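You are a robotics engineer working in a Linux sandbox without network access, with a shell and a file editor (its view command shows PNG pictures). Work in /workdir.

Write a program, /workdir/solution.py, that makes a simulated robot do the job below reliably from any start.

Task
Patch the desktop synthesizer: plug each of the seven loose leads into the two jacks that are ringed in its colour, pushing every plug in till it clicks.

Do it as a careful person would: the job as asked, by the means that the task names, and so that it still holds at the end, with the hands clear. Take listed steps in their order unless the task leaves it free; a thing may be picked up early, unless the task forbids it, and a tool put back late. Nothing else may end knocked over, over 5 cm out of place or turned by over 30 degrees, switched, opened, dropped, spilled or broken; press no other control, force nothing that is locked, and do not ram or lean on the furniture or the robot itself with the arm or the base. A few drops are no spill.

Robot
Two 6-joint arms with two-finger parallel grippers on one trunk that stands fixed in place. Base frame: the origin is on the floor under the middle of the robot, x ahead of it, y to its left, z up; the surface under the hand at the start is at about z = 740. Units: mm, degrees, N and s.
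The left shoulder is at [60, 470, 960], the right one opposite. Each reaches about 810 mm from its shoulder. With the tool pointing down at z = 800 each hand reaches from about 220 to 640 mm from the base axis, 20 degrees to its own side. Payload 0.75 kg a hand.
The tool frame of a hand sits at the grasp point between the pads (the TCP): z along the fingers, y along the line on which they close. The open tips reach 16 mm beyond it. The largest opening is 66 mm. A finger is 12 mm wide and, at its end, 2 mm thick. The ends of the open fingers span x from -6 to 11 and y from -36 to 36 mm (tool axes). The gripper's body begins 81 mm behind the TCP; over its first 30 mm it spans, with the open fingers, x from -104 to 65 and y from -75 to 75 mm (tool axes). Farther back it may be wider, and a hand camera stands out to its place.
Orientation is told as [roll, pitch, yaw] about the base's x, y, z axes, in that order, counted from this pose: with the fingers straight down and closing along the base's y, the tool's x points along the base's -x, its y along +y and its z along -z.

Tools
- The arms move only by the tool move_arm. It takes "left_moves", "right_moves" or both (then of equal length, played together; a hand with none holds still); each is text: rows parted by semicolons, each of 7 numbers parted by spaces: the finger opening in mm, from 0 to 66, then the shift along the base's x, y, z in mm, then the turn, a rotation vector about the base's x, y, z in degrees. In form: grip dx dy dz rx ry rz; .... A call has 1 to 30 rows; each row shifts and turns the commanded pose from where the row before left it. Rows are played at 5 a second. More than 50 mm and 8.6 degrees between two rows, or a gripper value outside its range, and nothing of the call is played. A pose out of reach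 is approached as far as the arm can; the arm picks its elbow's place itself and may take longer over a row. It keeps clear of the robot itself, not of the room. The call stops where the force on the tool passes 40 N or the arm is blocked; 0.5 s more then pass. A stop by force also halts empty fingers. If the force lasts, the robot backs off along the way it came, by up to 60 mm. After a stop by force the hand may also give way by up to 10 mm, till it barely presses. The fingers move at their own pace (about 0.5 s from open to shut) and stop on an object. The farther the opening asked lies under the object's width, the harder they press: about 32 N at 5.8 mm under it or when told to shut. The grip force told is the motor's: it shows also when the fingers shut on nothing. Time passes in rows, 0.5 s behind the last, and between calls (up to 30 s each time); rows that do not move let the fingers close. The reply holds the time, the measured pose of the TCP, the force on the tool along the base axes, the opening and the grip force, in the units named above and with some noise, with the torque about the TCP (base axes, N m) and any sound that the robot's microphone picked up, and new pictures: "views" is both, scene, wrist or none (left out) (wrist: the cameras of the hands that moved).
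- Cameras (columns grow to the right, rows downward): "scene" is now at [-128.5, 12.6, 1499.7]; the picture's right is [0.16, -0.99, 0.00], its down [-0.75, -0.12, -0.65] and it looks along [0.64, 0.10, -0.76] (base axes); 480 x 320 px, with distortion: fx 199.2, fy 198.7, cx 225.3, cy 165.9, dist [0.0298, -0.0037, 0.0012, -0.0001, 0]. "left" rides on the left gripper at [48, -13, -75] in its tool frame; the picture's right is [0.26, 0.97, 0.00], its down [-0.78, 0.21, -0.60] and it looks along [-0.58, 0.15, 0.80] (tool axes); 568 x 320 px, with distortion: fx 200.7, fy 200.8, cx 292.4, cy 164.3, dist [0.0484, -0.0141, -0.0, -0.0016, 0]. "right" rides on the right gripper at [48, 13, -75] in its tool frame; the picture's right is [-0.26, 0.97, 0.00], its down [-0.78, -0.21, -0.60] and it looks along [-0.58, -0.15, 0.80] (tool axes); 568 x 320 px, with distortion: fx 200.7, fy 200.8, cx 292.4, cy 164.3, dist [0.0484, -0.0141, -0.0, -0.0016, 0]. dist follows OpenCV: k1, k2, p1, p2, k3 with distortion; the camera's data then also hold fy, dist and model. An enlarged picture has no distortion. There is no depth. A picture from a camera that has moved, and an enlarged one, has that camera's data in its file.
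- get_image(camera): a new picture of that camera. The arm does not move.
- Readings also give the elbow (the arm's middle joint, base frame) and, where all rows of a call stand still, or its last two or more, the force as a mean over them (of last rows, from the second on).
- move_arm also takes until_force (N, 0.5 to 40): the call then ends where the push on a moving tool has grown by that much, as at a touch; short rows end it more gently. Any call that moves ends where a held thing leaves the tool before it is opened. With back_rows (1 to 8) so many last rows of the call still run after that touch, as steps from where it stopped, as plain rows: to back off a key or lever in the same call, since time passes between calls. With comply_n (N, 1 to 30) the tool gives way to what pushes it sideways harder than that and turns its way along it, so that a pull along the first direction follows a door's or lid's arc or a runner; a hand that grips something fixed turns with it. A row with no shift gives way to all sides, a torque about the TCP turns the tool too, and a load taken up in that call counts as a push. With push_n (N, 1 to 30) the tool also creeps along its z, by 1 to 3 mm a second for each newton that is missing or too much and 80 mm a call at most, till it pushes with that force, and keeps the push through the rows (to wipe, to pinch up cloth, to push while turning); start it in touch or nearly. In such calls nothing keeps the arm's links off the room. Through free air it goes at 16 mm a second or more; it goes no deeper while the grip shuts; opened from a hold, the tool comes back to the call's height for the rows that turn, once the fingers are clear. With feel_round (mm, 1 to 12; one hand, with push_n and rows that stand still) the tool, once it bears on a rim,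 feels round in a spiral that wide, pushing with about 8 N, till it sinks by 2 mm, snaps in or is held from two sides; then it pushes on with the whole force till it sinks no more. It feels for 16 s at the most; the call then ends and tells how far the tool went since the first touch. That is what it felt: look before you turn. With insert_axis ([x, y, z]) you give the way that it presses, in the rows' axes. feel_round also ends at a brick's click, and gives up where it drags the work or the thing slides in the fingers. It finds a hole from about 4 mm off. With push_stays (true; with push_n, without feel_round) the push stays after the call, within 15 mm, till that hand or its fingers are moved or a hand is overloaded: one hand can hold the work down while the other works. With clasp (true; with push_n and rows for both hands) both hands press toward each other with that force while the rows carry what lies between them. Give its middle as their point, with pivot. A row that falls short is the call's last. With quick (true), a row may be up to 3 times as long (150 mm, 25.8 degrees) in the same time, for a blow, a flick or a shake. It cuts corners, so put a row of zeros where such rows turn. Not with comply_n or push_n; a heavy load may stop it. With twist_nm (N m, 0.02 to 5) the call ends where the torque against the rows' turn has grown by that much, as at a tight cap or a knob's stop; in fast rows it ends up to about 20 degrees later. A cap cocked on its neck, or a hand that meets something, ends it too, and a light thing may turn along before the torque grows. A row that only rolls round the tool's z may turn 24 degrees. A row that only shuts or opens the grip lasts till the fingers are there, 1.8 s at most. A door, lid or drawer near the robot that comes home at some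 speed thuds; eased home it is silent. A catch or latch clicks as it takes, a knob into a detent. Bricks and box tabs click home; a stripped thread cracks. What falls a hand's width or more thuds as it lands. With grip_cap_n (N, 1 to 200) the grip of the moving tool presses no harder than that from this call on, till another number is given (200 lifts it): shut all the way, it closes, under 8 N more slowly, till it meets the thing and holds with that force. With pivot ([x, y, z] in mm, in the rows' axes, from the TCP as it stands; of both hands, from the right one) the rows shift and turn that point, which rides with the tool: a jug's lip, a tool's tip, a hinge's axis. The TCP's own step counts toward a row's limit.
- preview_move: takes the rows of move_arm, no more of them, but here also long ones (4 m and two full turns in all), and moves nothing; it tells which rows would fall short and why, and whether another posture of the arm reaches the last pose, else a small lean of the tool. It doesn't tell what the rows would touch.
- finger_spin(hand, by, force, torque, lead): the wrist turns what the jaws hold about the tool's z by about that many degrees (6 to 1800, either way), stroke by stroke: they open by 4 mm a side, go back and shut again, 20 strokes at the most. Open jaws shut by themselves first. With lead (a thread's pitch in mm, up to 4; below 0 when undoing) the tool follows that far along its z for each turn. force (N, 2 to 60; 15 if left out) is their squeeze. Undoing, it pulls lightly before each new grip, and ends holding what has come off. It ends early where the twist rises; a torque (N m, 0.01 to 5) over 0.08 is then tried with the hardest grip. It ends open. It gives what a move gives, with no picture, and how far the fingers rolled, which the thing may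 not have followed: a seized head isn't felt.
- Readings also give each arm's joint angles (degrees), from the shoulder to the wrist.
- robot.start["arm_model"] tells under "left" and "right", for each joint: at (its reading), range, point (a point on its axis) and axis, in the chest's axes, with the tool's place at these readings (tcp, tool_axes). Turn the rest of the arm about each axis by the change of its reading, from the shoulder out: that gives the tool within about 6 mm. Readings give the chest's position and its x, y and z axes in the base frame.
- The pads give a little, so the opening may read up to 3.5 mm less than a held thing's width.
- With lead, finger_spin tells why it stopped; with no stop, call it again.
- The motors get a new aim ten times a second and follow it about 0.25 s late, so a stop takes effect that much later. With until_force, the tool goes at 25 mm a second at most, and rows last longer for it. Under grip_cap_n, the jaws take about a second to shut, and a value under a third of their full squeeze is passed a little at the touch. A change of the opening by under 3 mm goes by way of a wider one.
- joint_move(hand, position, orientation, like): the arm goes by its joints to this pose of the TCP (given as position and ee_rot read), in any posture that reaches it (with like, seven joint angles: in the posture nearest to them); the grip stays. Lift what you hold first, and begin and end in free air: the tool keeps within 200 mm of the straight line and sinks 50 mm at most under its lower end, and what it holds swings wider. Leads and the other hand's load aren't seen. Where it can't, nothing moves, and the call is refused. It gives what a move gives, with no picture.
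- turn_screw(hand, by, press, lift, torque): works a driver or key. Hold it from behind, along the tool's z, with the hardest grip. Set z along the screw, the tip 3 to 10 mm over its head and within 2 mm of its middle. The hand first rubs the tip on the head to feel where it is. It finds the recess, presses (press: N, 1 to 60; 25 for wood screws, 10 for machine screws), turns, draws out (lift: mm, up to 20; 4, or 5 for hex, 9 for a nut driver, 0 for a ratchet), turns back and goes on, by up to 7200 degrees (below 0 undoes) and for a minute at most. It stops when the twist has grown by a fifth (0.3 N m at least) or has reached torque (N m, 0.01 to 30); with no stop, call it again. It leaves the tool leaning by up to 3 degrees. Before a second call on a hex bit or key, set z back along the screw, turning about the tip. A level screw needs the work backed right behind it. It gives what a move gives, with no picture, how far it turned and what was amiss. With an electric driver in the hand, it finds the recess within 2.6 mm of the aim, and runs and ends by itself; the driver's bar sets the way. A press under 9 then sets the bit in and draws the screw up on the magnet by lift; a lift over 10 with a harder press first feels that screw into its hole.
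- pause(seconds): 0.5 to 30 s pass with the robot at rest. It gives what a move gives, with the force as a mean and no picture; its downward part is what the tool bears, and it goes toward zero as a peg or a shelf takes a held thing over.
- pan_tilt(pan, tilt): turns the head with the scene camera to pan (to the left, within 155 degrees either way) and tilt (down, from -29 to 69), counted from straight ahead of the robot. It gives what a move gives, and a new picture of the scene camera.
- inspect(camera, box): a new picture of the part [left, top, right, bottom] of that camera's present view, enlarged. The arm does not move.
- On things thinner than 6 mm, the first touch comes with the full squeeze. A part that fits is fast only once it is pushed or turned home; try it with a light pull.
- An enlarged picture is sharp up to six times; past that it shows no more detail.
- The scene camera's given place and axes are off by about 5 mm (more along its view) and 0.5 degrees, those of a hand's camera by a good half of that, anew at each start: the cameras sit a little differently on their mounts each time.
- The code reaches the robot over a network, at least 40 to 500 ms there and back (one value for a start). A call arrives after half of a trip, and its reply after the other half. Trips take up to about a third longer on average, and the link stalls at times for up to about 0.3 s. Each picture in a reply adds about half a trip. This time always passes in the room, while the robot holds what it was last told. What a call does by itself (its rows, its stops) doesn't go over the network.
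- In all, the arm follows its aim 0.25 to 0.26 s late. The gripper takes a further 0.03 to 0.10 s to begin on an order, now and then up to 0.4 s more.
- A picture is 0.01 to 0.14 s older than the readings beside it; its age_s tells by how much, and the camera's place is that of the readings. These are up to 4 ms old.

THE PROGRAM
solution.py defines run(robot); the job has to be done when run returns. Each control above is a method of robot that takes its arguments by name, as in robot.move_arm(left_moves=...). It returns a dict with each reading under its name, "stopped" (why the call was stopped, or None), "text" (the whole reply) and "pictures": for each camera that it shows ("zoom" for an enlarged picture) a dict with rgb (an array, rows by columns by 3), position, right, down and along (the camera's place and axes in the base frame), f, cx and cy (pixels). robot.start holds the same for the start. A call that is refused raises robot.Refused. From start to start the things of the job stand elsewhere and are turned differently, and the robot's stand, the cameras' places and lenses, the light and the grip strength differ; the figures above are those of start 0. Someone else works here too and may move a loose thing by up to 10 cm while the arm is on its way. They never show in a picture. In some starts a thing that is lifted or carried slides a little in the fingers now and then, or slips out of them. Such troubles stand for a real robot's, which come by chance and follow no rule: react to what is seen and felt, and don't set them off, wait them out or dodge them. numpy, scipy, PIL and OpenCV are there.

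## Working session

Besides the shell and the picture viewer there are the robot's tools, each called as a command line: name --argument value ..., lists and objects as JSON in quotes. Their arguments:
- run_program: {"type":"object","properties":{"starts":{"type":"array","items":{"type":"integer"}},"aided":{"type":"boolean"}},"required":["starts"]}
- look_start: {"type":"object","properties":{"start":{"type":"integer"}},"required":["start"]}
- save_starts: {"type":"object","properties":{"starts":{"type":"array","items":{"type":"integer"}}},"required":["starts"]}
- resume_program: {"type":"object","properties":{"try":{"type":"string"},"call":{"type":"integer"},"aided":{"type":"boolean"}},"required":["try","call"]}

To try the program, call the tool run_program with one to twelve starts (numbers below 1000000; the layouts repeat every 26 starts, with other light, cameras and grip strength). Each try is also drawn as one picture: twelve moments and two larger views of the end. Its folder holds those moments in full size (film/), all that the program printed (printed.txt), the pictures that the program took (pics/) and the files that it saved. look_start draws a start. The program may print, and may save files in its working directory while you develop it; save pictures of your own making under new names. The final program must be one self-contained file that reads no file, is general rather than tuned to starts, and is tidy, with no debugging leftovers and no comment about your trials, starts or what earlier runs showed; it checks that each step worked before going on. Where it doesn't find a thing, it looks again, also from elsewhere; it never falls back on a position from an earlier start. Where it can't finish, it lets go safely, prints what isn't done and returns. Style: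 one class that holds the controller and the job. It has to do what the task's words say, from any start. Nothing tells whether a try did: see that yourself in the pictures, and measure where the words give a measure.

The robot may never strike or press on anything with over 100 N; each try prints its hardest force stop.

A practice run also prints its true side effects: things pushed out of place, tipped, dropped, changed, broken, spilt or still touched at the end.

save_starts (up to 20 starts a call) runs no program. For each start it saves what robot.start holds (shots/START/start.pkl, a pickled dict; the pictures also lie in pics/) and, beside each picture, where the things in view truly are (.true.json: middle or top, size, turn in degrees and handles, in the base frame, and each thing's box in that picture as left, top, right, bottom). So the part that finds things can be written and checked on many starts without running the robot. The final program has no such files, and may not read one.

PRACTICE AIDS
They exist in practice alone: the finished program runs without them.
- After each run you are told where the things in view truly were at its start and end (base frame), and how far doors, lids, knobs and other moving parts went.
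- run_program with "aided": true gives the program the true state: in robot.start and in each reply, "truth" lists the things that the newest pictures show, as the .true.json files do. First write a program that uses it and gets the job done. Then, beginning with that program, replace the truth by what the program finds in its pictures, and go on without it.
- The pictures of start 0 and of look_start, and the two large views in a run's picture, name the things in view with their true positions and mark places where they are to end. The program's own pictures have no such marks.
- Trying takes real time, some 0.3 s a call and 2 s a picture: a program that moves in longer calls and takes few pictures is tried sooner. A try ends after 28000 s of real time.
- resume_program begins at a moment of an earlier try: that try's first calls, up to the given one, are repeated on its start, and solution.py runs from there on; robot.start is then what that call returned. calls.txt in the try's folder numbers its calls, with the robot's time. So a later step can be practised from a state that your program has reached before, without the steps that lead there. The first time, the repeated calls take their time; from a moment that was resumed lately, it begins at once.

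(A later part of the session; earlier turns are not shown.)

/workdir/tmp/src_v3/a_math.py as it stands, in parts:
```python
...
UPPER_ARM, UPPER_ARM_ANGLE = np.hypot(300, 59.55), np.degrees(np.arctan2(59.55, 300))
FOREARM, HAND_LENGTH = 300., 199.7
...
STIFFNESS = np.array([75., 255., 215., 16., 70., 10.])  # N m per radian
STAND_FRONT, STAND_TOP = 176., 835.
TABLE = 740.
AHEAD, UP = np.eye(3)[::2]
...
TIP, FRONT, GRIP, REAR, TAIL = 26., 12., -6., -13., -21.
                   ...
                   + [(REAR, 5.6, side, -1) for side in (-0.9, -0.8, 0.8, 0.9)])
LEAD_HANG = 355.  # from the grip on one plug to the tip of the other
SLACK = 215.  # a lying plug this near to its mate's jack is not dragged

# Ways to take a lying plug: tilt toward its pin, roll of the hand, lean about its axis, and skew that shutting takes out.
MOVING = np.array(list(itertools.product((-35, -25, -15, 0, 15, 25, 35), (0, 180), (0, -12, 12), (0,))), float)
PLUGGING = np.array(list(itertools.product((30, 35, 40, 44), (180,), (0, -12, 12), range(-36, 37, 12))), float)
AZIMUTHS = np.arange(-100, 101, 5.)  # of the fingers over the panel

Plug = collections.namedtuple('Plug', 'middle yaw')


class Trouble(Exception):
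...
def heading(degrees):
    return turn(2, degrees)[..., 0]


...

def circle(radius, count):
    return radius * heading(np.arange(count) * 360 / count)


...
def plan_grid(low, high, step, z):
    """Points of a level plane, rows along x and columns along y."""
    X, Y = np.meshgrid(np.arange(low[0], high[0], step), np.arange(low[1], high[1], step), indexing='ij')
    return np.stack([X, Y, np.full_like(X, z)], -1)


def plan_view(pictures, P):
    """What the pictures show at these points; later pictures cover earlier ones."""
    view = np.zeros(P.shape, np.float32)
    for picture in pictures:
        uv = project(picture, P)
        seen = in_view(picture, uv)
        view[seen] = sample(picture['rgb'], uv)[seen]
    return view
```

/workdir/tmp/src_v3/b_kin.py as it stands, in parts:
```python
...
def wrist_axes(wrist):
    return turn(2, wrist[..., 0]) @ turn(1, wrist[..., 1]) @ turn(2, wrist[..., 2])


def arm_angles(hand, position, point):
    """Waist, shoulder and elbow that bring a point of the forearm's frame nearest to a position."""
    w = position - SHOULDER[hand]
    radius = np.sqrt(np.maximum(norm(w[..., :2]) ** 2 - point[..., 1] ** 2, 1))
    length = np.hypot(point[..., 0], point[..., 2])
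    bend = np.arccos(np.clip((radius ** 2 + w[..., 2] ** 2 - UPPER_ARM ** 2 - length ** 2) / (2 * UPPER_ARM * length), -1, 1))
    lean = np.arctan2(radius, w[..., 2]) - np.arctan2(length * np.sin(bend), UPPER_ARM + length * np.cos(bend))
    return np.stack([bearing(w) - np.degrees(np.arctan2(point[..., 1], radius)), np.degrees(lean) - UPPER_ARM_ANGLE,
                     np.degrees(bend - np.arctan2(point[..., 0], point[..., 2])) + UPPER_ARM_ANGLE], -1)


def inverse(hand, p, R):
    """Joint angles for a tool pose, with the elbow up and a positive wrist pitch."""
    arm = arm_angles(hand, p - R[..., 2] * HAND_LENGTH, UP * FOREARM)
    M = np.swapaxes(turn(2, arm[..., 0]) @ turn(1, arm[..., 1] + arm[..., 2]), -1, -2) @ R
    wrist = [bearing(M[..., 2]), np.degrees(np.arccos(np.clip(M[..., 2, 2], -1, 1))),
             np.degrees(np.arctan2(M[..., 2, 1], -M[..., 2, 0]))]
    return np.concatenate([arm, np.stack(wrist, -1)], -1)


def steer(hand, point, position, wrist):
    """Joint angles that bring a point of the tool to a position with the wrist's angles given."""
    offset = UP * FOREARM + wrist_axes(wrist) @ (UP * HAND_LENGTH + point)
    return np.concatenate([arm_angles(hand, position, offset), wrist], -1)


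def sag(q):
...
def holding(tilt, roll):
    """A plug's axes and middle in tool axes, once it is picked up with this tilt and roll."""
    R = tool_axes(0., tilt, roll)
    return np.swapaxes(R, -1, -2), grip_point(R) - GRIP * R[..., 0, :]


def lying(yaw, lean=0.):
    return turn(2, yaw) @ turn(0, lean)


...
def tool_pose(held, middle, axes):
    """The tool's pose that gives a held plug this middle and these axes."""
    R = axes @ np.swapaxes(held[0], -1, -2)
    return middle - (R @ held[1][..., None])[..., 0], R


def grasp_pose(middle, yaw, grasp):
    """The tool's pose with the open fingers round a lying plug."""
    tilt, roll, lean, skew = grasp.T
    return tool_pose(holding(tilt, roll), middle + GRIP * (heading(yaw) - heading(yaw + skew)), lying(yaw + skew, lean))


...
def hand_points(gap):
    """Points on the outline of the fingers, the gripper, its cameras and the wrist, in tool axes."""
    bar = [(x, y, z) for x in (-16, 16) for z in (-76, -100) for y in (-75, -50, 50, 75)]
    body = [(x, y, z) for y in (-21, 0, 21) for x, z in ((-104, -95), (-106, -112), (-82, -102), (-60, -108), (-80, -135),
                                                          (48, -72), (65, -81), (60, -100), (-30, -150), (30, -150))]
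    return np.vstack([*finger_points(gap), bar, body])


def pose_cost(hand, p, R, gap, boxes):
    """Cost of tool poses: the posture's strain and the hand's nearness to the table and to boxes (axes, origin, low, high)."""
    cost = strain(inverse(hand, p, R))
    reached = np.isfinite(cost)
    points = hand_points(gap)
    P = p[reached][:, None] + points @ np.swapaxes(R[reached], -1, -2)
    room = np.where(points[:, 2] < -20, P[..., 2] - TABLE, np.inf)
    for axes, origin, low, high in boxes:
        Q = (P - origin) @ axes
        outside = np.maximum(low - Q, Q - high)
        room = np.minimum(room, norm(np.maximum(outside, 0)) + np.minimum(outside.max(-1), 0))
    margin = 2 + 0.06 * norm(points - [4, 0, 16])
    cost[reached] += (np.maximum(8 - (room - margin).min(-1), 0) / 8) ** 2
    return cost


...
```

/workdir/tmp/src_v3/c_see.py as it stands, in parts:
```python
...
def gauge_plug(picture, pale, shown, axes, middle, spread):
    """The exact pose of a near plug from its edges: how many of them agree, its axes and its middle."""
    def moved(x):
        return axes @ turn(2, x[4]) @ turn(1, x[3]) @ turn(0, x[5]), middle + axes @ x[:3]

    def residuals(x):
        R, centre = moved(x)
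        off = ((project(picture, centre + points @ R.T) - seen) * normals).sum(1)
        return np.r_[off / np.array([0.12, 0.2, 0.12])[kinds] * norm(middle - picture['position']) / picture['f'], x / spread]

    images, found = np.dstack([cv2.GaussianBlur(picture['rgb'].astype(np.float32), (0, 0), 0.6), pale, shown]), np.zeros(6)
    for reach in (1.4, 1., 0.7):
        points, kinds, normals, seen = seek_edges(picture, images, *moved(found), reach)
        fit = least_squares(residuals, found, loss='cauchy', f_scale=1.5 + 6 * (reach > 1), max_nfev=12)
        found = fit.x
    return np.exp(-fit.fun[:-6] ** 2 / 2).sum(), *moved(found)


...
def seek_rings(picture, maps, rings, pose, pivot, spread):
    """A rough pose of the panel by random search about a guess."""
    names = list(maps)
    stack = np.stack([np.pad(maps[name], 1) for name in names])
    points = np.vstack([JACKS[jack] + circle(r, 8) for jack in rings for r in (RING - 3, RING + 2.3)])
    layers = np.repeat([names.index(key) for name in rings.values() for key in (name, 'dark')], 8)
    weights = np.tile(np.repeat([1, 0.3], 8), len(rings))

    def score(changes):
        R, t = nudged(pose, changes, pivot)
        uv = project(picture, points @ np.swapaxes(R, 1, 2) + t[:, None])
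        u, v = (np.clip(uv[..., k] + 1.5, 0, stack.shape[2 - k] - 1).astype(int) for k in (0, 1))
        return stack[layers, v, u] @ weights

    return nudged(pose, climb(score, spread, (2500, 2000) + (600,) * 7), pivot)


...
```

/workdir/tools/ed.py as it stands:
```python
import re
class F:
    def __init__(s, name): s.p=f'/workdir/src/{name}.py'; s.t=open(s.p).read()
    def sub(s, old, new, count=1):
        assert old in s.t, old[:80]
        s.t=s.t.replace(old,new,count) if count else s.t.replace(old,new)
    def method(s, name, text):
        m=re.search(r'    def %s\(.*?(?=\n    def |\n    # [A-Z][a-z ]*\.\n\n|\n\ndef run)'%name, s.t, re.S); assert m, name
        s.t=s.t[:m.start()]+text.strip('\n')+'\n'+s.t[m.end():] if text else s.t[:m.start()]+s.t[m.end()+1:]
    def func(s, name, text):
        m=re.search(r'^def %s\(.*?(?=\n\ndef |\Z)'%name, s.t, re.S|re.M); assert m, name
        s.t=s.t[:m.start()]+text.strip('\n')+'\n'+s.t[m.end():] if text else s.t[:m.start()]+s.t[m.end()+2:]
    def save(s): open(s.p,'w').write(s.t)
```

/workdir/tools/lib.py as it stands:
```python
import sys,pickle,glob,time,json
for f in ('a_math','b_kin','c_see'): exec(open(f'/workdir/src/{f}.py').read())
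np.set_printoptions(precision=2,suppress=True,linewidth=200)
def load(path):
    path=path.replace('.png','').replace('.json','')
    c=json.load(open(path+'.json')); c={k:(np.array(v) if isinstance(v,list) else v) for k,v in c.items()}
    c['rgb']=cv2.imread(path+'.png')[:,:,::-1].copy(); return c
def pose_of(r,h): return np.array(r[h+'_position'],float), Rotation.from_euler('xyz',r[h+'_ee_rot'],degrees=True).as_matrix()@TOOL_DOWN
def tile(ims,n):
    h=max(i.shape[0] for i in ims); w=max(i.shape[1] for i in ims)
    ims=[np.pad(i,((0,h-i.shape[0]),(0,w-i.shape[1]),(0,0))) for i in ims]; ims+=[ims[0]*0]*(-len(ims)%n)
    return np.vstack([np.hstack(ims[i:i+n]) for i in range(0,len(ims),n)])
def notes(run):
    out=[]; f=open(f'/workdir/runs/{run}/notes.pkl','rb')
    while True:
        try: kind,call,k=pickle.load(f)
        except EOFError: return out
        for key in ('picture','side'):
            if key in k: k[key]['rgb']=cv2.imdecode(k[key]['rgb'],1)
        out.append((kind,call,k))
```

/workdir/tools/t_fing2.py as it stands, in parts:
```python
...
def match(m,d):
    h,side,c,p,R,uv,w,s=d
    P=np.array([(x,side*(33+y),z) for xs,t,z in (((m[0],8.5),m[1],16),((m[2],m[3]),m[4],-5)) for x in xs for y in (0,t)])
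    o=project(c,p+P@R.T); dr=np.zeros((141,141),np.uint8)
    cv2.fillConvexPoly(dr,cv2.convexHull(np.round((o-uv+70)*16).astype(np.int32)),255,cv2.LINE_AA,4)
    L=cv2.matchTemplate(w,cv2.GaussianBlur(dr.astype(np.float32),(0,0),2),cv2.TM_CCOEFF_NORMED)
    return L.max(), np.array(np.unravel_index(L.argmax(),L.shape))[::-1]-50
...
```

View /workdir/tmp/a.png

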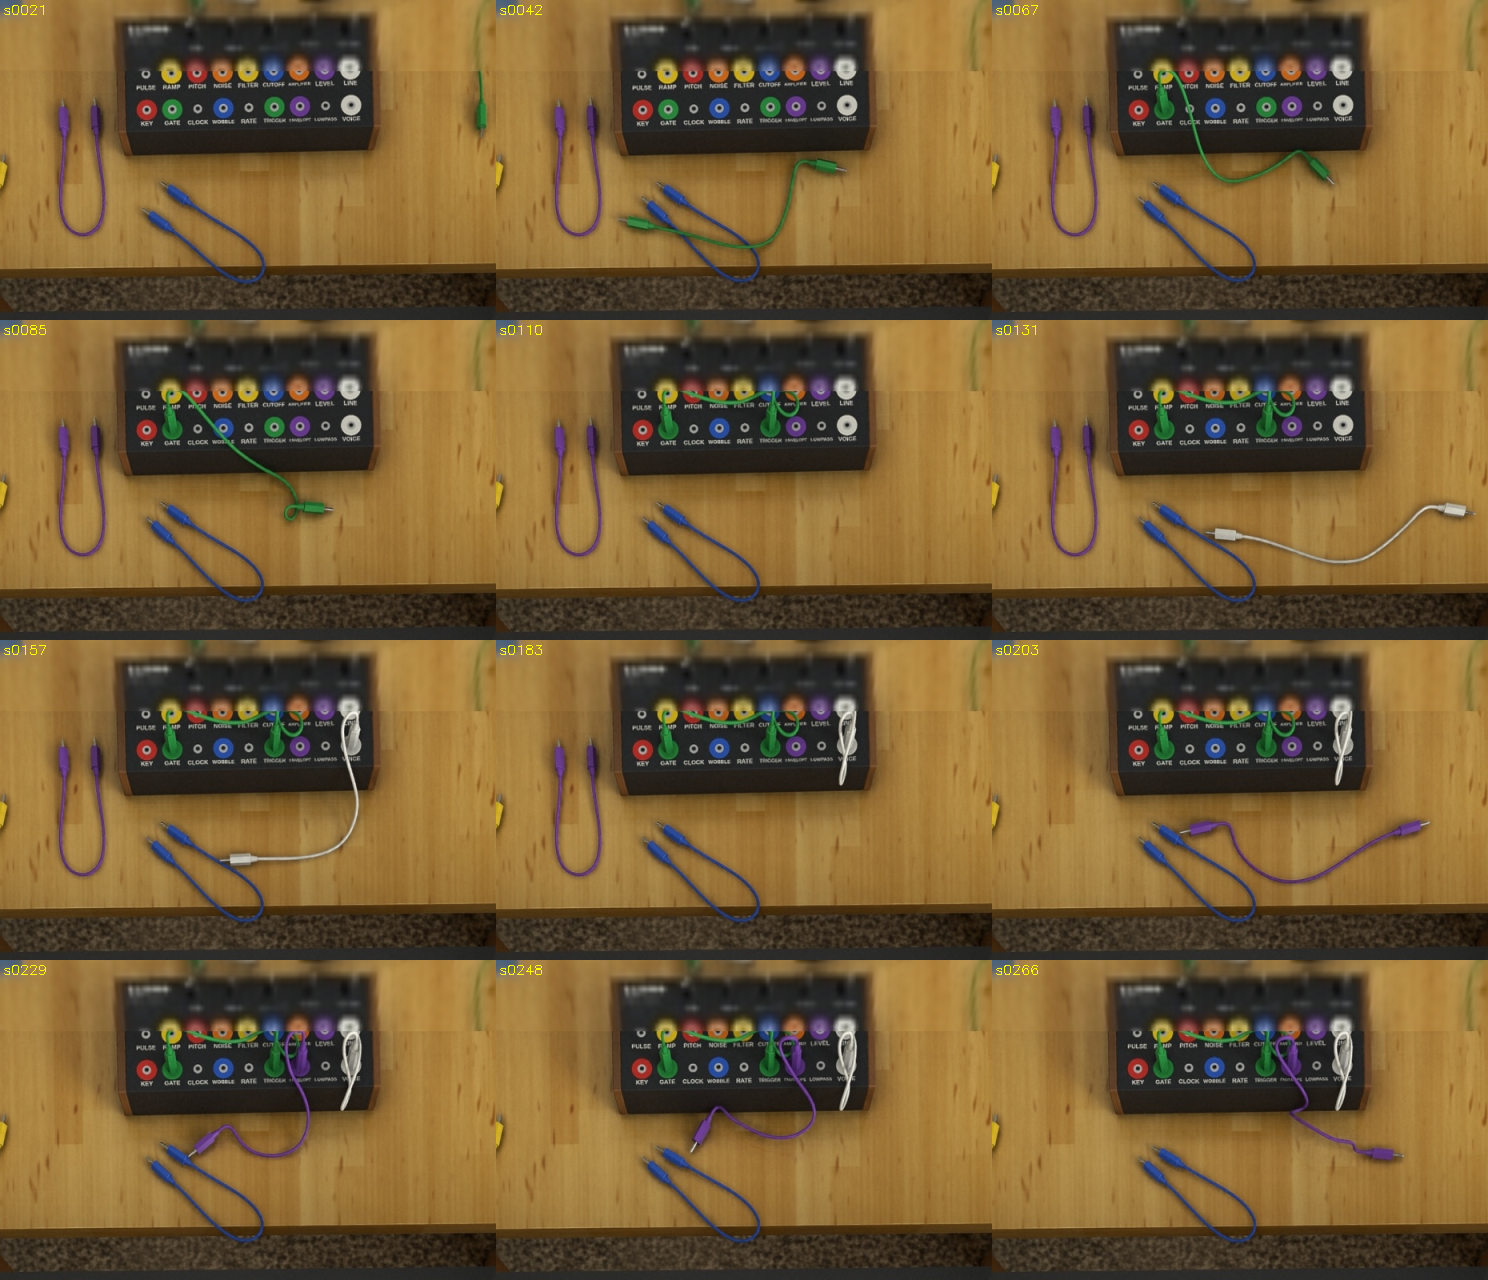

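```bash
cd /workdir && for s in 0 3 5 7; do echo == $s; python3 - <<EOF
import re
L=open('runs/025_start$s/out.txt').read().split('\n')
for i,l in enumerate(L):
    m=re.match(r'\s*(\d+)\s+miss \[([^\]]*)\] \[([^\]]*)\]',l)
    if m:
        v=[float(x) for x in m.group(2).split()]
        if sum(x*x for x in v)**.5>9: print(l[:120], '|', L[i-1][:60] if 'STOP' in L[i-1] else '')
EOF
done; grep -n "short\|reach" runs/025_start7/calls.txt | head; head -c 600 runs/025_start7/calls.txt
```

```text
== 0
 219     miss [  1.3  -5.3 -16.4] [-67.6  28.3  47.2   8.6  51.7  15.2] | 
 260     miss [-3.  23.   6.7] [ 44.7  20.1 106.6  -1.2  48.  142.5] | 
 261     miss [ 5.4 30.3 29.3] [ 44.6  29.  104.1  -1.2  43.1 142.6] | 
 366     miss [-30.2 -29.7  -2.5] [-34.9  32.3  94.1 -62.1  43.3  99.4] | 
 368     miss [-11.6 -14.6   3.2] [-33.   38.1  89.6 -64.5  49.5 109. ] | 
 369     miss [ -8.9 -11.    2.5] [-32.9  39.1  88.9 -64.8  49.3 109.4] | 
 371     miss [-7.1 -7.3  1.7] [-33.   39.6  88.5 -64.1  49.  108.5] | 
 378     miss [-13.5 -12.7   0.5] [-33.2  38.1  90.  -64.3  49.4 109. ] | 
 379     miss [ -9.6 -10.    3.3] [-33.2  38.8  89.2 -64.6  49.1 109.3] | 
 381     miss [-7.5 -7.8  0.8] [-33.1  39.9  88.3 -64.4  48.9 108.9] | 
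 388     miss [-12.5 -13.3   0.3] [-33.2  38.3  89.5 -63.9  49.5 108.6] | 
 389     miss [ -7.7 -10.1   3.9] [-33.   38.9  88.8 -64.4  49.1 108.7] | 
 391     miss [-7.5 -6.7 -0.1] [-33.   40.   88.3 -64.4  49.  109.2] | 
 398     miss [-12.8 -12.7  -1.4] [-33.1  38.4  89.9 -64.6  49.4 109.5] | 
 399     miss [ -8.6 -10.1   1.1] [-33.   39.2  88.9 -64.8  49.2 109.1] | 
 401     miss [-6.3 -7.1  2.1] [-33.   39.8  88.2 -64.2  48.9 109.1] | 
 408     miss [-12.4 -12.1   0.6] [-33.1  38.1  90.  -64.4  49.3 109. ] | 
 409     miss [-9.3 -9.1  2.8] [-33.1  38.8  89.2 -64.4  49.2 109.2] | 
 411     miss [-8.3 -6.7  0.2] [-33.1  39.8  88.5 -64.3  48.9 108.9] | 
 418     miss [ 23.9  20.5 -12.6] [ -53.9   32.6   90.4  -61.9   18.5 -101.5] | 
 419     miss [11.4 -0.  32.2] [-55.8  46.6  84.4 -74.1  17.3 -89. ] |  419    STOP stopped in row 11 (left hand): the force on the
 442     miss [-10.7   4.4  11. ] [ 66.8  64.1  46.3 -23.7  92.8 -19.9] | 
 452     miss [11.1 -1.4 26.9] [ -55.8   43.1   83.7  -37.5   23.2 -125. ] | 
 454     miss [16.  -0.1 55.1] [ -56.9   42.6   85.2  -33.5   17.9 -135.3] |  454    STOP stopped in row 6 (left hand): the force on the 
 469     miss [-25.3 -25.6  -1.7] [-33.4  31.3  98.7 -72.5  42.  105.1] | 
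 471     miss [-10.3 -12.2   1.7] [-31.7  37.6  93.6 -73.3  48.2 111.9] | 
 472     miss [-7.3 -9.   1.3] [-31.7  38.6  92.8 -73.7  47.7 112. ] | 
 481     miss [-9.5 -8.3 -2.4] [-32.   38.2  93.3 -73.5  47.4 111.9] | 
 491     miss [-8.7 -6.5 -3.7] [-31.7  38.4  93.5 -73.8  47.6 112. ] | 
 515     miss [  1.8  -3.3 -12.9] [-69.7  32.3  42.6  24.4  46.    0.3] | 
 570     miss [-0.7 -0.6  9.6] [ 59.2  39.5 102.4 -43.9  58.2 -23.7] | 
 598     miss [ 2.7  0.8 18.7] [ 56.   39.   96.  -32.1  62.2 -45. ] | 
 607     miss [ 4.3  6.3 13.8] [ 46.8  28.1 106.8  60.6  19.9 116.7] | 
 619     miss [-5.9 -3.9 17. ] [ 59.5  43.2  92.9 -35.8  69.  -20.8] |  619    STOP stopped in row 4 (right hand): the force on the
 631     miss [-8.1  1.8 23.3] [ 60.1  43.1  91.3 -34.3  70.5 -20.7] |  631    STOP stopped in row 5 (right hand): the force on the
 675     miss [-0.5 -1.6 29.8] [ 32.9  29.3 116.6  67.4  36.9  58. ] |  675    STOP stopped in row 4 (right hand): the force on the
 751     miss [ 5.7  2.  38.7] [55.6 44.9 88.6 88.  22.4 54.8] |  751    STOP stopped in row 13 (right hand): the force on th
== 3
 124     miss [-0.4  0.2 13.9] [ 12.4  31.3 126.1  73.9  42.3  33.7] |  124    STOP stopped in row 4 (right hand): the force on the
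 194     miss [  0.8  -3.5 -15.8] [-68.1  27.7  48.4  12.   53.2  22.2] | 
 390     miss [-11.8 303.5 303. ] [61.2 60.1 19.3 62.  28.4 78.7] | 
 392     miss [  4.1 269.7 289.9] [57.1 59.9 19.5 48.6 45.7 95.6] | 
 573     miss [  0.7  -4.  -18. ] [ -64.6   39.3   35.1    1.4   32.1 -141. ] | 
 783     miss [ 1.5  1.1 10.7] [ 56.1  62.   47.5  -4.   87.1 -12.1] | 
 835     miss [  2.9 -12.   34.7] [-48.1  50.1  71.2 -45.   57.2 -76.6] |  835    STOP stopped in row 11 (left hand): the force on the
 853     miss [2.4 7.4 6.2] [ 54.3  51.3  67.2  -2.   65.6 162.9] | 
== 5
 207     miss [  0.4  -5.8 -14.8] [-73.7  30.6  43.5  13.7  48.1  21. ] | 
 259     miss [21.8  3.6 25.1] [ 53.7  32.2 110.  102.1  14.5  58.3] | 
 261     miss [19.1 13.5 41.5] [ 52.9  34.3 107.2 100.5  18.   57.1] |  261    STOP stopped in row 7 (right hand): the force on the
 318     miss [  70.4   -8.  -321.7] [ -5.1 -40.5 162.7  -0.8  22.8 157.8] | 
 320     miss [ -32.2 -604.2 -323. ] [ 14.7 -42.7 161.8   3.6  21.1 173.1] | 
 322     miss [ -39.3 -340.6   58.2] [ 15.5 -42.2 162.3   3.2  20.8 173.4] | 
 324     miss [ -39.3 -371.6  107.9] [  7.1 -44.9 162.3  14.6  23.6 160.2] | 
 348     miss [  1.8   2.4 -14.9] [ 71.6  25.4  50.1 -11.1  58.4 -12.3] | 
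 361     miss [ 0.2 -5.5 13. ] [ -63.8   43.7   91.4    7.3   11.9 -166.5] | 
 383     miss [ 5.3 -2.6 13.7] [-57.7  24.6 120.4  47.2  29.4  81.4] | 
 385     miss [ 4.5  2.  10.5] [-56.7  27.6 120.2  50.3  27.7  77.8] | 
 388     miss [ 2.8 -2.7 13.2] [-57.6 -12.  128.2  43.7  29.5  87.5] | 
 479     miss [ 6.2  7.4 26.4] [ 56.6  18.  131.6 -85.7  21.3 -60.6] | 
 481     miss [ 9.9  8.2 38.6] [ 56.5  20.9 131.2 -96.4  21.7 -49.5] | 
 484     miss [ 4.   4.9 25.9] [ 59.3 -12.5 129.1 -57.3  29.7 -85.1] | 
 491     miss [ 1.8  5.6 27.6] [ 57.3  17.2 132.1 -82.8  22.  -62.7] | 
 493     miss [ 4.4  3.3 48.1] [ 57.2  18.3 130.8 -80.8  22.7 -63.5] | 
 496     miss [ 4.7  7.6 52.7] [  61.3   -9.3  115.3  -38.3   49.4 -100.2] | 
 503     miss [ 0.5  6.3 46.3] [ 59.6  14.9 135.  -94.9  26.3 -49.1] | 
 505     miss [ 2.6 12.5 65.7] [ 60.1  16.2 133.  -93.8  26.8 -49.3] | 
 514     miss [ 6.   6.6 30.3] [ 60.3  19.3 127.8 -70.4  30.3 -62.5] | 
 516     miss [ 9.5  7.8 50.1] [ 60.   20.8 126.  -69.4  30.6 -63.1] | 
 519     miss [ 9.4 10.  47.7] [ 62.5  -2.3 108.3 -40.7  56.4 -90.4] | 
 526     miss [ 1.9  7.5 45.5] [ 59.6  15.  134.8 -95.1  26.3 -49. ] | 
 528     miss [ 2.1 12.4 66.8] [ 60.1  16.  133.2 -94.3  26.7 -49. ] | 
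 543     miss [  0.   -4.9 -15.7] [-72.3  33.4  40.6  12.4  40.5  24.7] | 
 606     miss [-9.5 -2.5 -6.5] [ -66.9   44.7   90.7   92.9   45.3 -126.7] | 
 616     miss [  4.7 -10.4  42.7] [-60.2  60.   50.   15.8 101.5   2.6] |  616    STOP stopped in row 10 (left hand): the force on the
 666     miss [ 1.6  0.5 13. ] [-54.5  42.4  90.4  24.   70.5  34.4] | 
== 7
  43     miss [11.7  7.8 23.2] [ 46.9  33.2 111.7 111.2  18.3  30.5] | 
  45     miss [14.8 18.7 39.7] [ 47.6  35.  109.6 117.3  19.   24.7] | 
  49     miss [10.2  2.  14.6] [ 46.2   6.5 118.4 114.5  19.2  27.3] | 
 162     miss [ 3.1  0.7 20.4] [  29.4    8.8  155.2 -115.6   26.7  -45.9] | 
 164     miss [ 4.6 -0.  18.9] [  28.4   17.   154.4 -129.4   30.5  -31.6] | 
 167     miss [ 3.2  0.4 25.2] [ 35.1 -42.1 157.6 -80.8  31.6 -71.8] | 
 182     miss [ 3.4  0.5 20.4] [  29.5    8.8  155.1 -115.1   26.8  -45.6] | 
 184     miss [ 5.9  0.5 20.5] [  28.9   16.7  153.9 -126.7   30.4  -33.2] | 
 187     miss [ 6.7  0.9 25.9] [ 34.1 -38.8 154.6 -77.   32.6 -73.2] | 
 288     miss [  1.6  -0.8 -15.7] [-68.1  23.4  53.7  -4.1  70.1  26.7] | 
 290     miss [ 3.4 -3.5 11.7] [-59.6  69.7  30.9  -3.6  95.9  25.1] | 
 434     miss [  2.2  -4.  -14.6] [-70.2  24.9  51.3   8.   60.4  16.2] | 
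 522     miss [  1.4  -3.  -15.6] [-69.2  26.3  49.8  10.   56.5  16.4] | 
1 1.9 s joint_move
2 3.1 s joint_move
3 4.4 s pan_tilt
4 4.7 s inspect
5 4.9 s inspect
6 5.3 s inspect
7 5.5 s inspect
8 5.7 s inspect
9 6.0 s inspect
10 6.2 s inspect
11 6.4 s inspect
12 6.6 s inspect
13 6.8 s inspect
14 8.6 s inspect
15 8.8 s inspect
16 9.1 s inspect
17 11.3 s joint_move
18 13.2 s move_arm
19 13.4 s inspect
20 15.2 s move_arm
21 15.4 s inspect
22 17.4 s move_arm
23 18.6 s move_arm
24 18.8 s inspect
25 24.5 s move_arm
26 24.6 s inspect
27 26.3 s move_arm
28 27.4 s move_arm
29 27.5 s inspect
30 29.3 s move_arm
31 30.3 s move_arm
32 31.4 s move_arm
33 32.6 s move_arm
34 33.9 s 
```

```bash
cd /workdir && cat > tools/t_off.py <<'EOF'
import re,sys,numpy as np
exec(open('/workdir/tools/lib.py').read())
def vec(s): return np.array([float(x) for x in s.split()])
ALL={}
for run in ['025_start0','025_start3','025_start5','025_start7','024_start0','024_start3','024_start5','024_start7']:
    L=open(f'runs/{run}/out.txt').read().split('\n'); hand=None; q=None; first=False
    for l in L:
        m=re.search(r"(plugging|laying) [\d.]+ \['(left|right)'",l)
        if m: hand=m.group(2); first=True
        m=re.search(r'miss \[([^\]]*)\] \[([^\]]*)\]',l)
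        if m: q=vec(m.group(2))
        m=re.search(r'offset \[([^\]]*)\]',l)
        if m: ALL.setdefault((run,hand),[]).append(('pick',q,vec(m.group(1))))
        m=re.search(r'panel (left|right) \[([^\]]*)\] \[([^\]]*)\] count (\d+)',l)
        if m and first and int(m.group(4))>60: first=False; ALL.setdefault((run,hand),[]).append(('jack',q,vec(m.group(2))))
for k,v in ALL.items():
    if k[0][:3]=='025':
        print(k)
        for kind,q,o in v: print('   ',kind,q.round(),o)
pickle.dump(ALL,open('tmp/off.pkl','wb'))
EOF
python3 tools/t_off.py
```

```text
('025_start0', 'right')
    pick [ 46.  37. 114. 104.  22.  47.] [ 0.1  2.6 -3.6]
    jack [ 64.  30.  98. -68.  28.  93.] [-18.7  18.   -2. ]
    pick [59. 49. 72. -0. 59. 80.] [-6.7 15.4  2.9]
    pick [ 61.  58.  65. -27.  88. -35.] [-8.1 14.2 -4.1]
    jack [ 57.  28. 100. -66.  28.  88.] [-17.4  18.7  -1.3]
    pick [  39.   37.   99.  -27.   34. -147.] [-5.  18.2 -0.4]
    pick [ 66.  48.  87. -37.  71. -41.] [-8.  14.2 -3.4]
    jack [60. 36. 79. -8. 31. 12.] [-7.  18.5  4.7]
    pick [ 11.  25. 148. 158.  30.  25.] [-14.5   4.2  -5.2]
    pick [ 45.  40. 105.  87.  25.  61.] [ 1.6  5.3 -5.5]
    jack [ 55.  17. 123. -93.  27. 121.] [-21.5  15.1  -5.6]
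    pick [ 48.  42. 102. -39.  64. -35.] [-7.5 14.1 -4.6]
    jack [ 24.  24. 107.  64.  36. -98.] [-0.1  3.2 -2. ]
    pick [ 67.  48.  88. -40.  69. -44.] [-8.3 16.5 -5.9]
    jack [ 59.  21. 114. -78.  25. 104.] [-20.   17.5  -3.2]
    pick [  65.   52.   69.  -14.   36. -150.] [-7.3 13.6  4.9]
    pick [ -5.  29. 130. 125.  19.  30.] [-11.3   4.8  -4.8]
    pick [ 67.  64.  46. -24.  93. -20.] [-9.5 18.4  1.7]
    pick [ 62.  51.  74.  12.  26. 160.] [-4.4 13.5  5.1]
    pick [ 64.  64.  43.  -0.  74. -42.] [-6.6 15.4  2.4]
    pick [ 59.  40. 102. -44.  58. -24.] [-8.2 16.5 -2.2]
    jack [ 31.  30.  91.  41.  44. -78.] [-35.8   8.2  -0.6]
    pick [ 56.  39.  96. -32.  62. -45.] [-11.1  18.1   0.2]
    pick [ 60.  43.  93. -36.  69. -21.] [-10.2  26.1  -3.7]
    pick [ 60.  43.  91. -34.  70. -21.] [-8.1 18.1 -4.8]
    pick [ 62.  57.  60.  27.  50. 112.] [-5.  13.8  3.3]
    pick [ 62.  50.  77.  14.  22. 135.] [-3.8 12.   7.7]
('025_start0', 'left')
    pick [-66.  58.  66.  23.  91.  30.] [-6.1  9.9 -2. ]
    jack [-65.  35.  89.  60.  31. -84.] [ 2.7 19.2 -3.5]
    pick [-33.  40.  92.  20.  42. 108.] [-3.4 11.5 -2.5]
    pick [-64.  46.  91.  27.  77.  29.] [-5.5 11.3 -2.9]
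    jack [ -60.   16.  122.   88.   27. -115.] [-20.6 -24.7  -2.2]
    pick [ -59.   48.   81.  -31.   18. -137.] [ 2.4 12.8  2.9]
    jack [-35.  32.  94. -62.  43.  99.] [-17.    5.    5.2]
    pick [ -65.   59.   50.   10.   63. -144.] [-9.3 14.1 12. ]
    pick [ -57.   43.   85.  -34.   18. -135.] [ 3.5  9.4 -7.6]
    pick [ -61.   46.   87.  -13.   12. -163.] [ 1.8 13.1  0.7]
    jack [-33.  31.  99. -72.  42. 105.] [-14.1   4.4   6.5]
    pick [   1.   21.  134.  -46.   25. -108.] [2.2 5.  0.9]
    pick [-38.  24. 125.   0.  32. -14.] [-2.3  7.3  0. ]
    pick [-69.  60.  59.  26.  23. 144.] [ 5.3 16.6  0.8]
    jack [-30.  27.  98. -53.  41.  89.] [-11.    5.3   5.3]
    pick [-65.  55.  68.  21.  86.  31.] [-6.5 11.4 -1.9]
    pick [-63.  57.  63.  15.  88.  26.] [-6.8  9.2 -0.8]
('025_start3', 'right')
    pick [  27.   30.  113.  -17.   25. -138.] [-6.5 -6.2  1.6]
    pick [  54.   38.   96.  -25.   35. -152.] [-1.4 -9.5  0.4]
    pick [ 42.  25. 138. -77.  36. -29.] [-4.1 -8.5  1. ]
    pick [ 49.  45.  93. -26.  76. -28.] [-8.1 -4.8  1.7]
    jack [ 56.  19. 118. -83.  27. 111.] [ -1.2 -17.4  -2.7]
    pick [50. 43. 98. 76. 26. 72.] [ 3.1 -1.2  1.9]
    jack [  26.   24.  111.   83.   30. -110.] [-1.  -7.1  3.1]
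    pick [ 56.  47.  88. -31.  76. -34.] [-5.7 -7.5  0.3]
    jack [ 61.  26. 106. -72.  32. 104.] [ -0.5 -17.3  -3.5]
    pick [ 56.  48.  82.  18.  20. 130.] [ 2.  -8.4  2.4]
    pick [ 63.  61.  49. -19.  60. -73.] [ -1.5 -10.4   1.1]
    pick [ 56.  51.  78. -22.  81. -30.] [-4.3 -5.1  0.4]
    pick [ 59.  48.  84. -30.  73. -40.] [-4.5 -7.6  0.8]
    jack [ 53.  26. 105. -69.  26.  94.] [ -0.8 -16.7  -3.8]
    pick [  16.   27.  133. -114.   22.  -32.] [-5.  -7.4 -0.3]
    pick [ 60.  55.  68.  16.  23. 156.] [ 3.1 -9.4  1.2]
    jack [ 54.  29. 100. -62.  25.  85.] [ -0.5 -16.1  -3.5]
    pick [54. 44. 81. -0. 54. 22.] [-17.3   2.6   3.9]
    pick [54. 46. 79. -0. 56.  6.] [-4.1 -6.5  2.7]
    pick [  55.   48.   75.   -0.   57. -158.] [-3.6 -6.2  2.8]
('025_start3', 'left')
    pick [-63.  56.  69.  23.  90.  30.] [-1.7  5.9  2.5]
    jack [ -58.   21.  115.   81.   29. -109.] [ 7.9 14.6 -2. ]
    pick [ -53.   51.   78.  -54.   27. -101.] [3.3 5.4 6.6]
    jack [-44.  34.  87. -39.  30.  58.] [-4.2 -0.3  1. ]
    pick [-36.  33. 107.  19.  30. 125.] [ 0.9  5.7 -1.2]
    pick [-68.  50.  81.  37.  73.  44.] [ 1.2 11.5 -0.4]
    jack [ -62.   28.  103.   70.   31. -101.] [ 7.6 15.4 -3.7]
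    pick [-63.  61.  56.  30.  87.  28.] [-1.4  9.8 -1.2]
    jack [-34.  43.  77. -68.  46.  99.] [-0.2 -3.9  8.1]
    pick [-61.  37. 111.  32.  66.  26.] [-0.1  6.6  0.8]
    jack [ -56.   17.  121.   90.   28. -117.] [10.8 15.2 -0.9]
    pick [-46.  30. 130. 117.  27.  29.] [12.2 10.6  4.1]
    jack [-26.  37.  85. -59.  54. 104.] [ 0.7 -5.5  8.7]
    pick [-14.  20. 132.  -0.  28.  15.] [ 2.  -2.9  0.2]
    pick [ -60.   58.   64.  -40.   27. -123.] [3.3 5.5 3.5]
    jack [-29.  38.  85. -62.  48.  99.] [ 0.7 -4.9  8. ]
    pick [-31.  23. 142. 149.  22.  12.] [14.5  7.7  3.3]
    pick [ -59.   56.   65.  -24.   26. -143.] [4.1 8.2 0.9]
    jack [-23.  31.  99. -72.  46. 111.] [ 3.8 -5.7  9. ]
    pick [-50.  42.  86. -15.  49. -12.] [0.5 4.1 2.4]
    pick [ -53.   50.   76.  -35.   36. -114.] [-4.8  6.9  5.2]
    jack [ -61.   36.   95.   90.   35. -117.] [ 9.5 15.4 -2. ]
    pick [-50.  45.  88. -52.  35. -88.] [3.8 2.4 5.1]
('025_start5', 'right')
    pick [ 55.  39. 105.  79.  30.  61.] [-14.   -2.9   2.4]
    jack [  44.   28.  103.   76.   28. -101.] [-15.8   1.    1.9]
    pick [ 56.  41. 102.  90.  17.  69.] [-13.6  -3.2   3. ]
    jack [ 62.  25. 107. -72.  29. 100.] [-10.7 -13.9  -2. ]
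    pick [  44.   29.  128. -110.   22.  -58.] [ -6.7 -11.9   1. ]
    pick [ 63.  55.  68.  27.  26. 139.] [-14.   -8.5   1.8]
    jack [  66.   22.  121. -116.   31.  140.] [ -6.3 -10.9   1.4]
    pick [ 29.  16. 142.   0.  23.  23.] [-16.8  -8.9  -0.8]
    pick [  65.   37.  112. -108.   18.  -51.] [-4.2 -9.1  2.2]
    jack [  28.   15.  133.  108.   38. -140.] [-11.9   0.    5. ]
    pick [ 65.  39. 107. -37.  64. -32.] [-14.9 -11.4   1.7]
    jack [  24.   20.  127.  105.   41. -140.] [-12.   -0.9   5.1]
    pick [ 67.  49.  84. -21.  83. -24.] [-14.8 -11.7   2.2]
    jack [ 66.  19. 119. -84.  30. 116.] [ -9.8 -13.1  -1.2]
    pick [ 53.  34. 107. 100.  18.  57.] [-10.5  -3.8   4.8]
    pick [ 68.  49.  74. -22.  61. -34.] [-15.4 -11.8   1.8]
    pick [ 66.  43.  97. -32.  71. -32.] [-16.7 -14.1   4.7]
    jack [ 60.  19. 118. -81.  32. 111.] [-11.3 -14.4  -1.2]
    pick [ -5.  16. 141.   0.  23. 157.] [-15.5  -5.9  -0.2]
    pick [ 27.  19. 137. -20.  36. -32.] [-17.4 -13.1   4.1]
    pick [ 63.  49.  72.  -0.  59. -11.] [-15.2 -10.4   0.5]
    pick [ 56.  21. 131. -96.  22. -50.] [ -9.2 -12.4   3. ]
    pick [ 57.  18. 131. -81.  23. -64.] [ -9.3 -12.6   3.8]
    pick [ 60.  16. 133. -94.  27. -49.] [ -8.9 -12.9   6.3]
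    pick [ 60.  21. 126. -69.  31. -63.] [-10.9 -13.7   2.6]
    pick [ 60.  16. 133. -94.  27. -49.] [ -8.9 -12.7   6.2]
('025_start5', 'left')
    pick [ -66.   58.   63.   -5.   22. -152.] [-4.8  5.4 -1.4]
    jack [ -64.   18.  126.  111.   31. -137.] [-0.5 16.8 -0.1]
    pick [-49.  26. 122.  29.  28.  92.] [-15.    9.1  -0.6]
    pick [-62.  34. 109.  50.  24. 120.] [-7.7 11.3  2.7]
    pick [ -64.   44.   91.    7.   12. -166.] [-3.2  7.5 -9.3]
    jack [ -64.   17.  129.  107.   34. -137.] [-0.3 18.2 -0.7]
    pick [-57.  28. 120.  50.  28.  78.] [-9.4 11.  -0.7]
    pick [-54.  29. 117.  26.  29. 102.] [-12.6   7.7  -0.8]
    pick [ -58.   38.  108. -122.   12.  -28.] [-5.6 -4.5  8.9]
    jack [-31.  34.  90. -55.  52. 101.] [-12.9  -5.1  11.2]
    pick [-43.  31. 123.  82.  28.  50.] [-14.2  14.4   0.7]
    pick [-64.  39.  92.   0.  49. 104.] [-15.3   4.9   1.3]
    pick [-26.  32. 110.  25.  33.  99.] [-24.5   2.9  -2.2]
    pick [ -64.   50.   77.  -15.   24. -156.] [-6.8  6.6  0. ]
    jack [-26.  29. 106. -79.  47. 120.] [-4.3 -5.5 12.8]
    pick [-65.  50.  77.  24.  77.  13.] [-20.    8.3   2.4]
    jack [ -67.   35.   93.   77.   38. -108.] [-4.5 17.4 -5.8]
    pick [-53.  31. 116. 176.   3.  25.] [-5.7  0.8 18. ]
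    pick [-59.  39. 101.  27.  66.  10.] [-21.7   6.    2.1]
    pick [-62.  40. 106.  42.  62.  37.] [-18.7   9.9   0.9]
('025_start7', 'right')
    pick [ 48.  36. 114.  89.  28.  52.] [-12.8   3.9  -0.3]
    jack [  33.   19.  119.   90.   26. -116.] [-13.7   1.6  -3.9]
    pick [ 48.  35. 110. 117.  19.  25.] [-10.9   3.5  -0.6]
    pick [ 48.  38. 112. 118.  18.  25.] [-13.1   5.    0.1]
    jack [  24.   19.  118.   84.   29. -113.] [-12.    3.6  -4. ]
    pick [  28.   27.  135. -135.   22.  -42.] [-10.8   6.8   0.8]
    pick [52. 45. 93. 68. 33. 72.] [-11.7   3.3  -1.2]
    jack [ 55.  14. 125. -85.  27. 117.] [-10.    5.4  -0.4]
    pick [ 23.  26. 138. 119.  26.  45.] [-12.2   5.6  -0. ]
    pick [ 50.  38. 103.  53.  24.  93.] [-12.8   3.8  -0.4]
    jack [  60.   24.  116. -122.   25.  141.] [-8.9  5.8 -0.5]
    pick [  28.   17.  154. -129.   30.  -32.] [-10.4   5.3   1.3]
    pick [  29.   17.  154. -127.   30.  -33.] [-10.6   4.4   1.4]
    pick [  26.   18.  150. -118.   20.  -49.] [-7.6  7.2  0.9]
    pick [ 39.  31. 128. 119.  26.  29.] [-13.2   5.7  -0.2]
    jack [  14.    9.  138.  104.   32. -135.] [-13.6   4.5  -3.6]
    pick [ -8.  26. 139. 100.  31.  46.] [-13.2   7.4   0.1]
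    pick [ 35.  31. 119. -38.  50. -38.] [-8.6  5.1  2.3]
    jack [   6.   19.  125.   91.   45. -132.] [-12.3   4.   -4.6]
    pick [ 52.  41. 102.  81.  25.  66.] [-12.6   4.2  -0.2]
    jack [ 54.  12. 127. -81.  28. 116.] [-9.8  5.4 -0.2]
    pick [ 59.  42.  97. -15.  72.   3.] [-8.6  2.5  1.5]
    jack [ 53.  21. 115. -75.  46. 121.] [-9.2  3.9  1. ]
    pick [  -3.   22.  130.  -22.   32. -152.] [-10.3   3.9   1.3]
    pick [  46.   29.  128. -171.   14.  -26.] [-12.1   4.9   0. ]
    pick [ 61.  44.  88. -32.  66. -25.] [-8.7  5.6  4.8]
    jack [ 56.  25. 110. -94.  24. 117.] [-8.3  4.6 -0. ]
    pick [ 70.  53.  73. -45.  40. -97.] [-9.3  2.8  2.7]
    pick [ 60.  45.  89. -34.  70. -22.] [-8.3  5.7  2.6]
    jack [ 62.  33.  93. -61.  58. 115.] [-7.7  3.9  1.6]
('025_start7', 'left')
    pick [-48.  43.  85.  14.  56. 159.] [-4.6  4.6  2.4]
    pick [-62.  58.  60.  19.  87.  34.] [-3.2  6.4  3.9]
    jack [ -42.   29.  112. -124.   32.  143.] [-11.6  -2.1   0.1]
    pick [-29.  27. 119.  28.  27. 102.] [-7.4  4.3  0.5]
    pick [-25.  40.  93.  17.  37. 125.] [-9.7  3.5  0.8]
    pick [-69.  60.  61.  26.  22. 145.] [-5.8  6.  -1. ]
    jack [-38.  39.  82. -57.  39.  87.] [-13.4   3.8  -5. ]
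```

```bash
cd /workdir && cat > tmp/e1.py <<'EOF'
exec(open('/workdir/tools/ed.py').read())
A=F('a_math')
A.sub("STAND_FRONT, STAND_TOP = 176., 835.","STAND_FRONT, STAND_TOP = 195., 835.")
A.sub("""LEAD_HANG = 355.  # from the grip on one plug to the tip of the other
SLACK = 215.  # a lying plug this near to its mate's jack is not dragged
""","""HANG_HEIGHT = TABLE + 455  # with one plug held this high, the other hangs well clear of the table
HANG_SPAN, LAID_SPAN = 325., 255.  # how far from the first the other one is let down, and ends up
SLACK = 215.  # a lying plug this near to its mate's jack is not dragged
""")
A.sub("""MOVING = np.array(list(itertools.product((-35, -25, -15, 0, 15, 25, 35), (0, 180), (0, -12, 12), (0,))), float)
PLUGGING = np.array(list(itertools.product((30, 35, 40, 44), (180,), (0, -12, 12), range(-36, 37, 12))), float)
""","""# The first two tilts, with the first roll, are fit for plugging in.
GRASPS = np.stack(np.meshgrid((40., 35., 25., 15., 0., -15., -25., -35.), (180., 0.), (0., -12., 12.),
                              (0., -12., 12., -24., 24.), indexing='ij'), -1)
""")
A.sub("Plug = collections.namedtuple('Plug', 'middle yaw')\n","""Plug = collections.namedtuple('Plug', 'middle yaw')
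Plan = collections.namedtuple('Plan', 'cost hand plug grasp jack place laying hang', defaults=(None,) * 7)
""")
A.sub("def plan_view(","""def least(costs):
    return np.unravel_index(costs.argmin(), costs.shape)


def plan_view(""")
A.t=A.t.replace("""def least(costs):
    return np.unravel_index(costs.argmin(), costs.shape)


""","")
A.sub("def circle(","""def excess(x, limit, scale):
    return (np.maximum(x - limit, 0) / scale) ** 2


def least(costs):
    return np.unravel_index(costs.argmin(), costs.shape)


def circle(""")
A.t+='''

def overhead(pictures, centre, half):
    """A picture as from straight above, made of what the pictures show in the level plane round a centre."""
    P = plan_grid(centre - half, centre + half, 0.5, centre[2])
    return {'rgb': plan_view(pictures, P), 'position': P[0, 0] + 1000 * UP, 'f': 2000., 'cx': 0., 'cy': 0.,
            'right': (0, 1, 0), 'down': (1, 0, 0), 'along': (0, 0, -1)}
'''
A.save()
B=F('b_kin')
B.sub("def arm_angles(hand, position, point):","def arm_angles(hand, position, point, bends=(0., 180.)):")
B.sub("""    lean = np.arctan2(radius, w[..., 2])""","""    bend = np.clip(bend, *np.radians(bends))
    lean = np.arctan2(radius, w[..., 2])""")
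B.func('steer','''
def steer(hand, point, position, wrist):
    """Joint angles that bring a point of the tool as near to a position as they can with the wrist's angles given."""
    offset = UP * FOREARM + (wrist_axes(wrist) @ (UP * HAND_LENGTH + point)[..., None])[..., 0]
    return np.concatenate([arm_angles(hand, position, offset), wrist], -1)
''')
B.sub("def arm_angles(hand, position, point, bends=(0., 180.)):","def arm_angles(hand, position, point, elbow=(0., 200.)):")
B.sub("""    bend = np.clip(bend, *np.radians(bends))
""","""    offset = np.arctan2(point[..., 0], point[..., 2]) - np.radians(UPPER_ARM_ANGLE)
    bend = np.clip(bend - offset, *np.radians(elbow)) + offset
""")
B.sub("np.degrees(bend - np.arctan2(point[..., 0], point[..., 2])) + UPPER_ARM_ANGLE], -1)","np.degrees(bend - offset)], -1)")
B.sub("arm_angles(hand, position, offset), wrist]","arm_angles(hand, position, offset, (24., 158.)), wrist]")
B.sub("arm = arm_angles(hand, p - R[..., 2] * HAND_LENGTH, UP * FOREARM)","arm = arm_angles(hand, p - R[..., 2] * HAND_LENGTH, UP * FOREARM, (0., 180.))")
B.sub("elbow=(0., 200.)):","elbow):")
B.sub('''nearest to a position."""
    w =''','''nearest to a position, within the elbow's range."""
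    w =''')
B.func('grasp_pose','''
def grasp_pose(plug, grasp):
    """The tool's pose with the open fingers round a lying plug; for many of both, the plugs run along the first axis."""
    tilt, roll, lean, skew = np.moveaxis(grasp, -1, 0)
    yaw = np.reshape(plug.yaw, np.shape(plug.yaw) + (1,) * tilt.ndim)
    middle = plug.middle.reshape(yaw.shape + (3,)) + GRIP * (heading(yaw) - heading(yaw + skew))
    return tool_pose(holding(tilt, roll), middle, lying(yaw + skew, lean))
''')
B.sub("for y in (-75, -50, 50, 75)]","for y in range(-75, 76, 25)]")
B.sub("cost[reached] += (np.maximum(8 - (room - margin).min(-1), 0) / 8) ** 2","cost[reached] += (np.maximum(10 - (room - margin).min(-1), 0) / 7) ** 3")
B.save()
C=F('c_see')
C.sub("fit = least_squares(residuals, found, loss='cauchy', f_scale=1.5 + 6 * (reach > 1), max_nfev=12)",
      "fit = least_squares(residuals, found, bounds=(-limit, limit), loss='cauchy', f_scale=1.5 + 6 * (reach > 1), max_nfev=12)")
C.sub("    for reach in (1.4, 1., 0.7):\n","    limit = 2.5 * np.maximum(spread, 1)\n    for reach in (1.4, 1., 0.7):\n")
C.sub("np.pad(maps[name], 1) for name in names","np.pad(maps[name], 1, constant_values=0.6 if name == 'dark' else 0.3) for name in names")
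C.save()
EOF
python3 tmp/e1.py && sed -n 1,45p src/b_kin.py
```

```text
def forward(hand, q):
    """Tool position and axes for joint angles (waist, shoulder, elbow, forearm roll, pitch, roll)."""
    R = turn(2, q[..., 0])
    p = SHOULDER[hand] + (R @ turn(1, q[..., 1] + UPPER_ARM_ANGLE))[..., 2] * UPPER_ARM
    R = R @ turn(1, q[..., 1] + q[..., 2])
    p = p + R[..., 2] * FOREARM
    R = R @ wrist_axes(q[..., 3:])
    return p + R[..., 2] * HAND_LENGTH, R


def wrist_axes(wrist):
    return turn(2, wrist[..., 0]) @ turn(1, wrist[..., 1]) @ turn(2, wrist[..., 2])


def arm_angles(hand, position, point, elbow):
    """Waist, shoulder and elbow that bring a point of the forearm's frame nearest to a position, within the elbow's range."""
    w = position - SHOULDER[hand]
    radius = np.sqrt(np.maximum(norm(w[..., :2]) ** 2 - point[..., 1] ** 2, 1))
    length = np.hypot(point[..., 0], point[..., 2])
    bend = np.arccos(np.clip((radius ** 2 + w[..., 2] ** 2 - UPPER_ARM ** 2 - length ** 2) / (2 * UPPER_ARM * length), -1, 1))
    offset = np.arctan2(point[..., 0], point[..., 2]) - np.radians(UPPER_ARM_ANGLE)
    bend = np.clip(bend - offset, *np.radians(elbow)) + offset
    lean = np.arctan2(radius, w[..., 2]) - np.arctan2(length * np.sin(bend), UPPER_ARM + length * np.cos(bend))
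    return np.stack([bearing(w) - np.degrees(np.arctan2(point[..., 1], radius)), np.degrees(lean) - UPPER_ARM_ANGLE,
                     np.degrees(bend - offset)], -1)


def inverse(hand, p, R):
    """Joint angles for a tool pose, with the elbow up and a positive wrist pitch."""
    arm = arm_angles(hand, p - R[..., 2] * HAND_LENGTH, UP * FOREARM, (0., 180.))
    M = np.swapaxes(turn(2, arm[..., 0]) @ turn(1, arm[..., 1] + arm[..., 2]), -1, -2) @ R
    wrist = [bearing(M[..., 2]), np.degrees(np.arccos(np.clip(M[..., 2, 2], -1, 1))),
             np.degrees(np.arctan2(M[..., 2, 1], -M[..., 2, 0]))]
    return np.concatenate([arm, np.stack(wrist, -1)], -1)


def steer(hand, point, position, wrist):
    """Joint angles that bring a point of the tool as near to a position as they can with the wrist's angles given."""
    offset = UP * FOREARM + (wrist_axes(wrist) @ (UP * HAND_LENGTH + point)[..., None])[..., 0]
    return np.concatenate([arm_angles(hand, position, offset, (24., 158.)), wrist], -1)


def sag(q):
```

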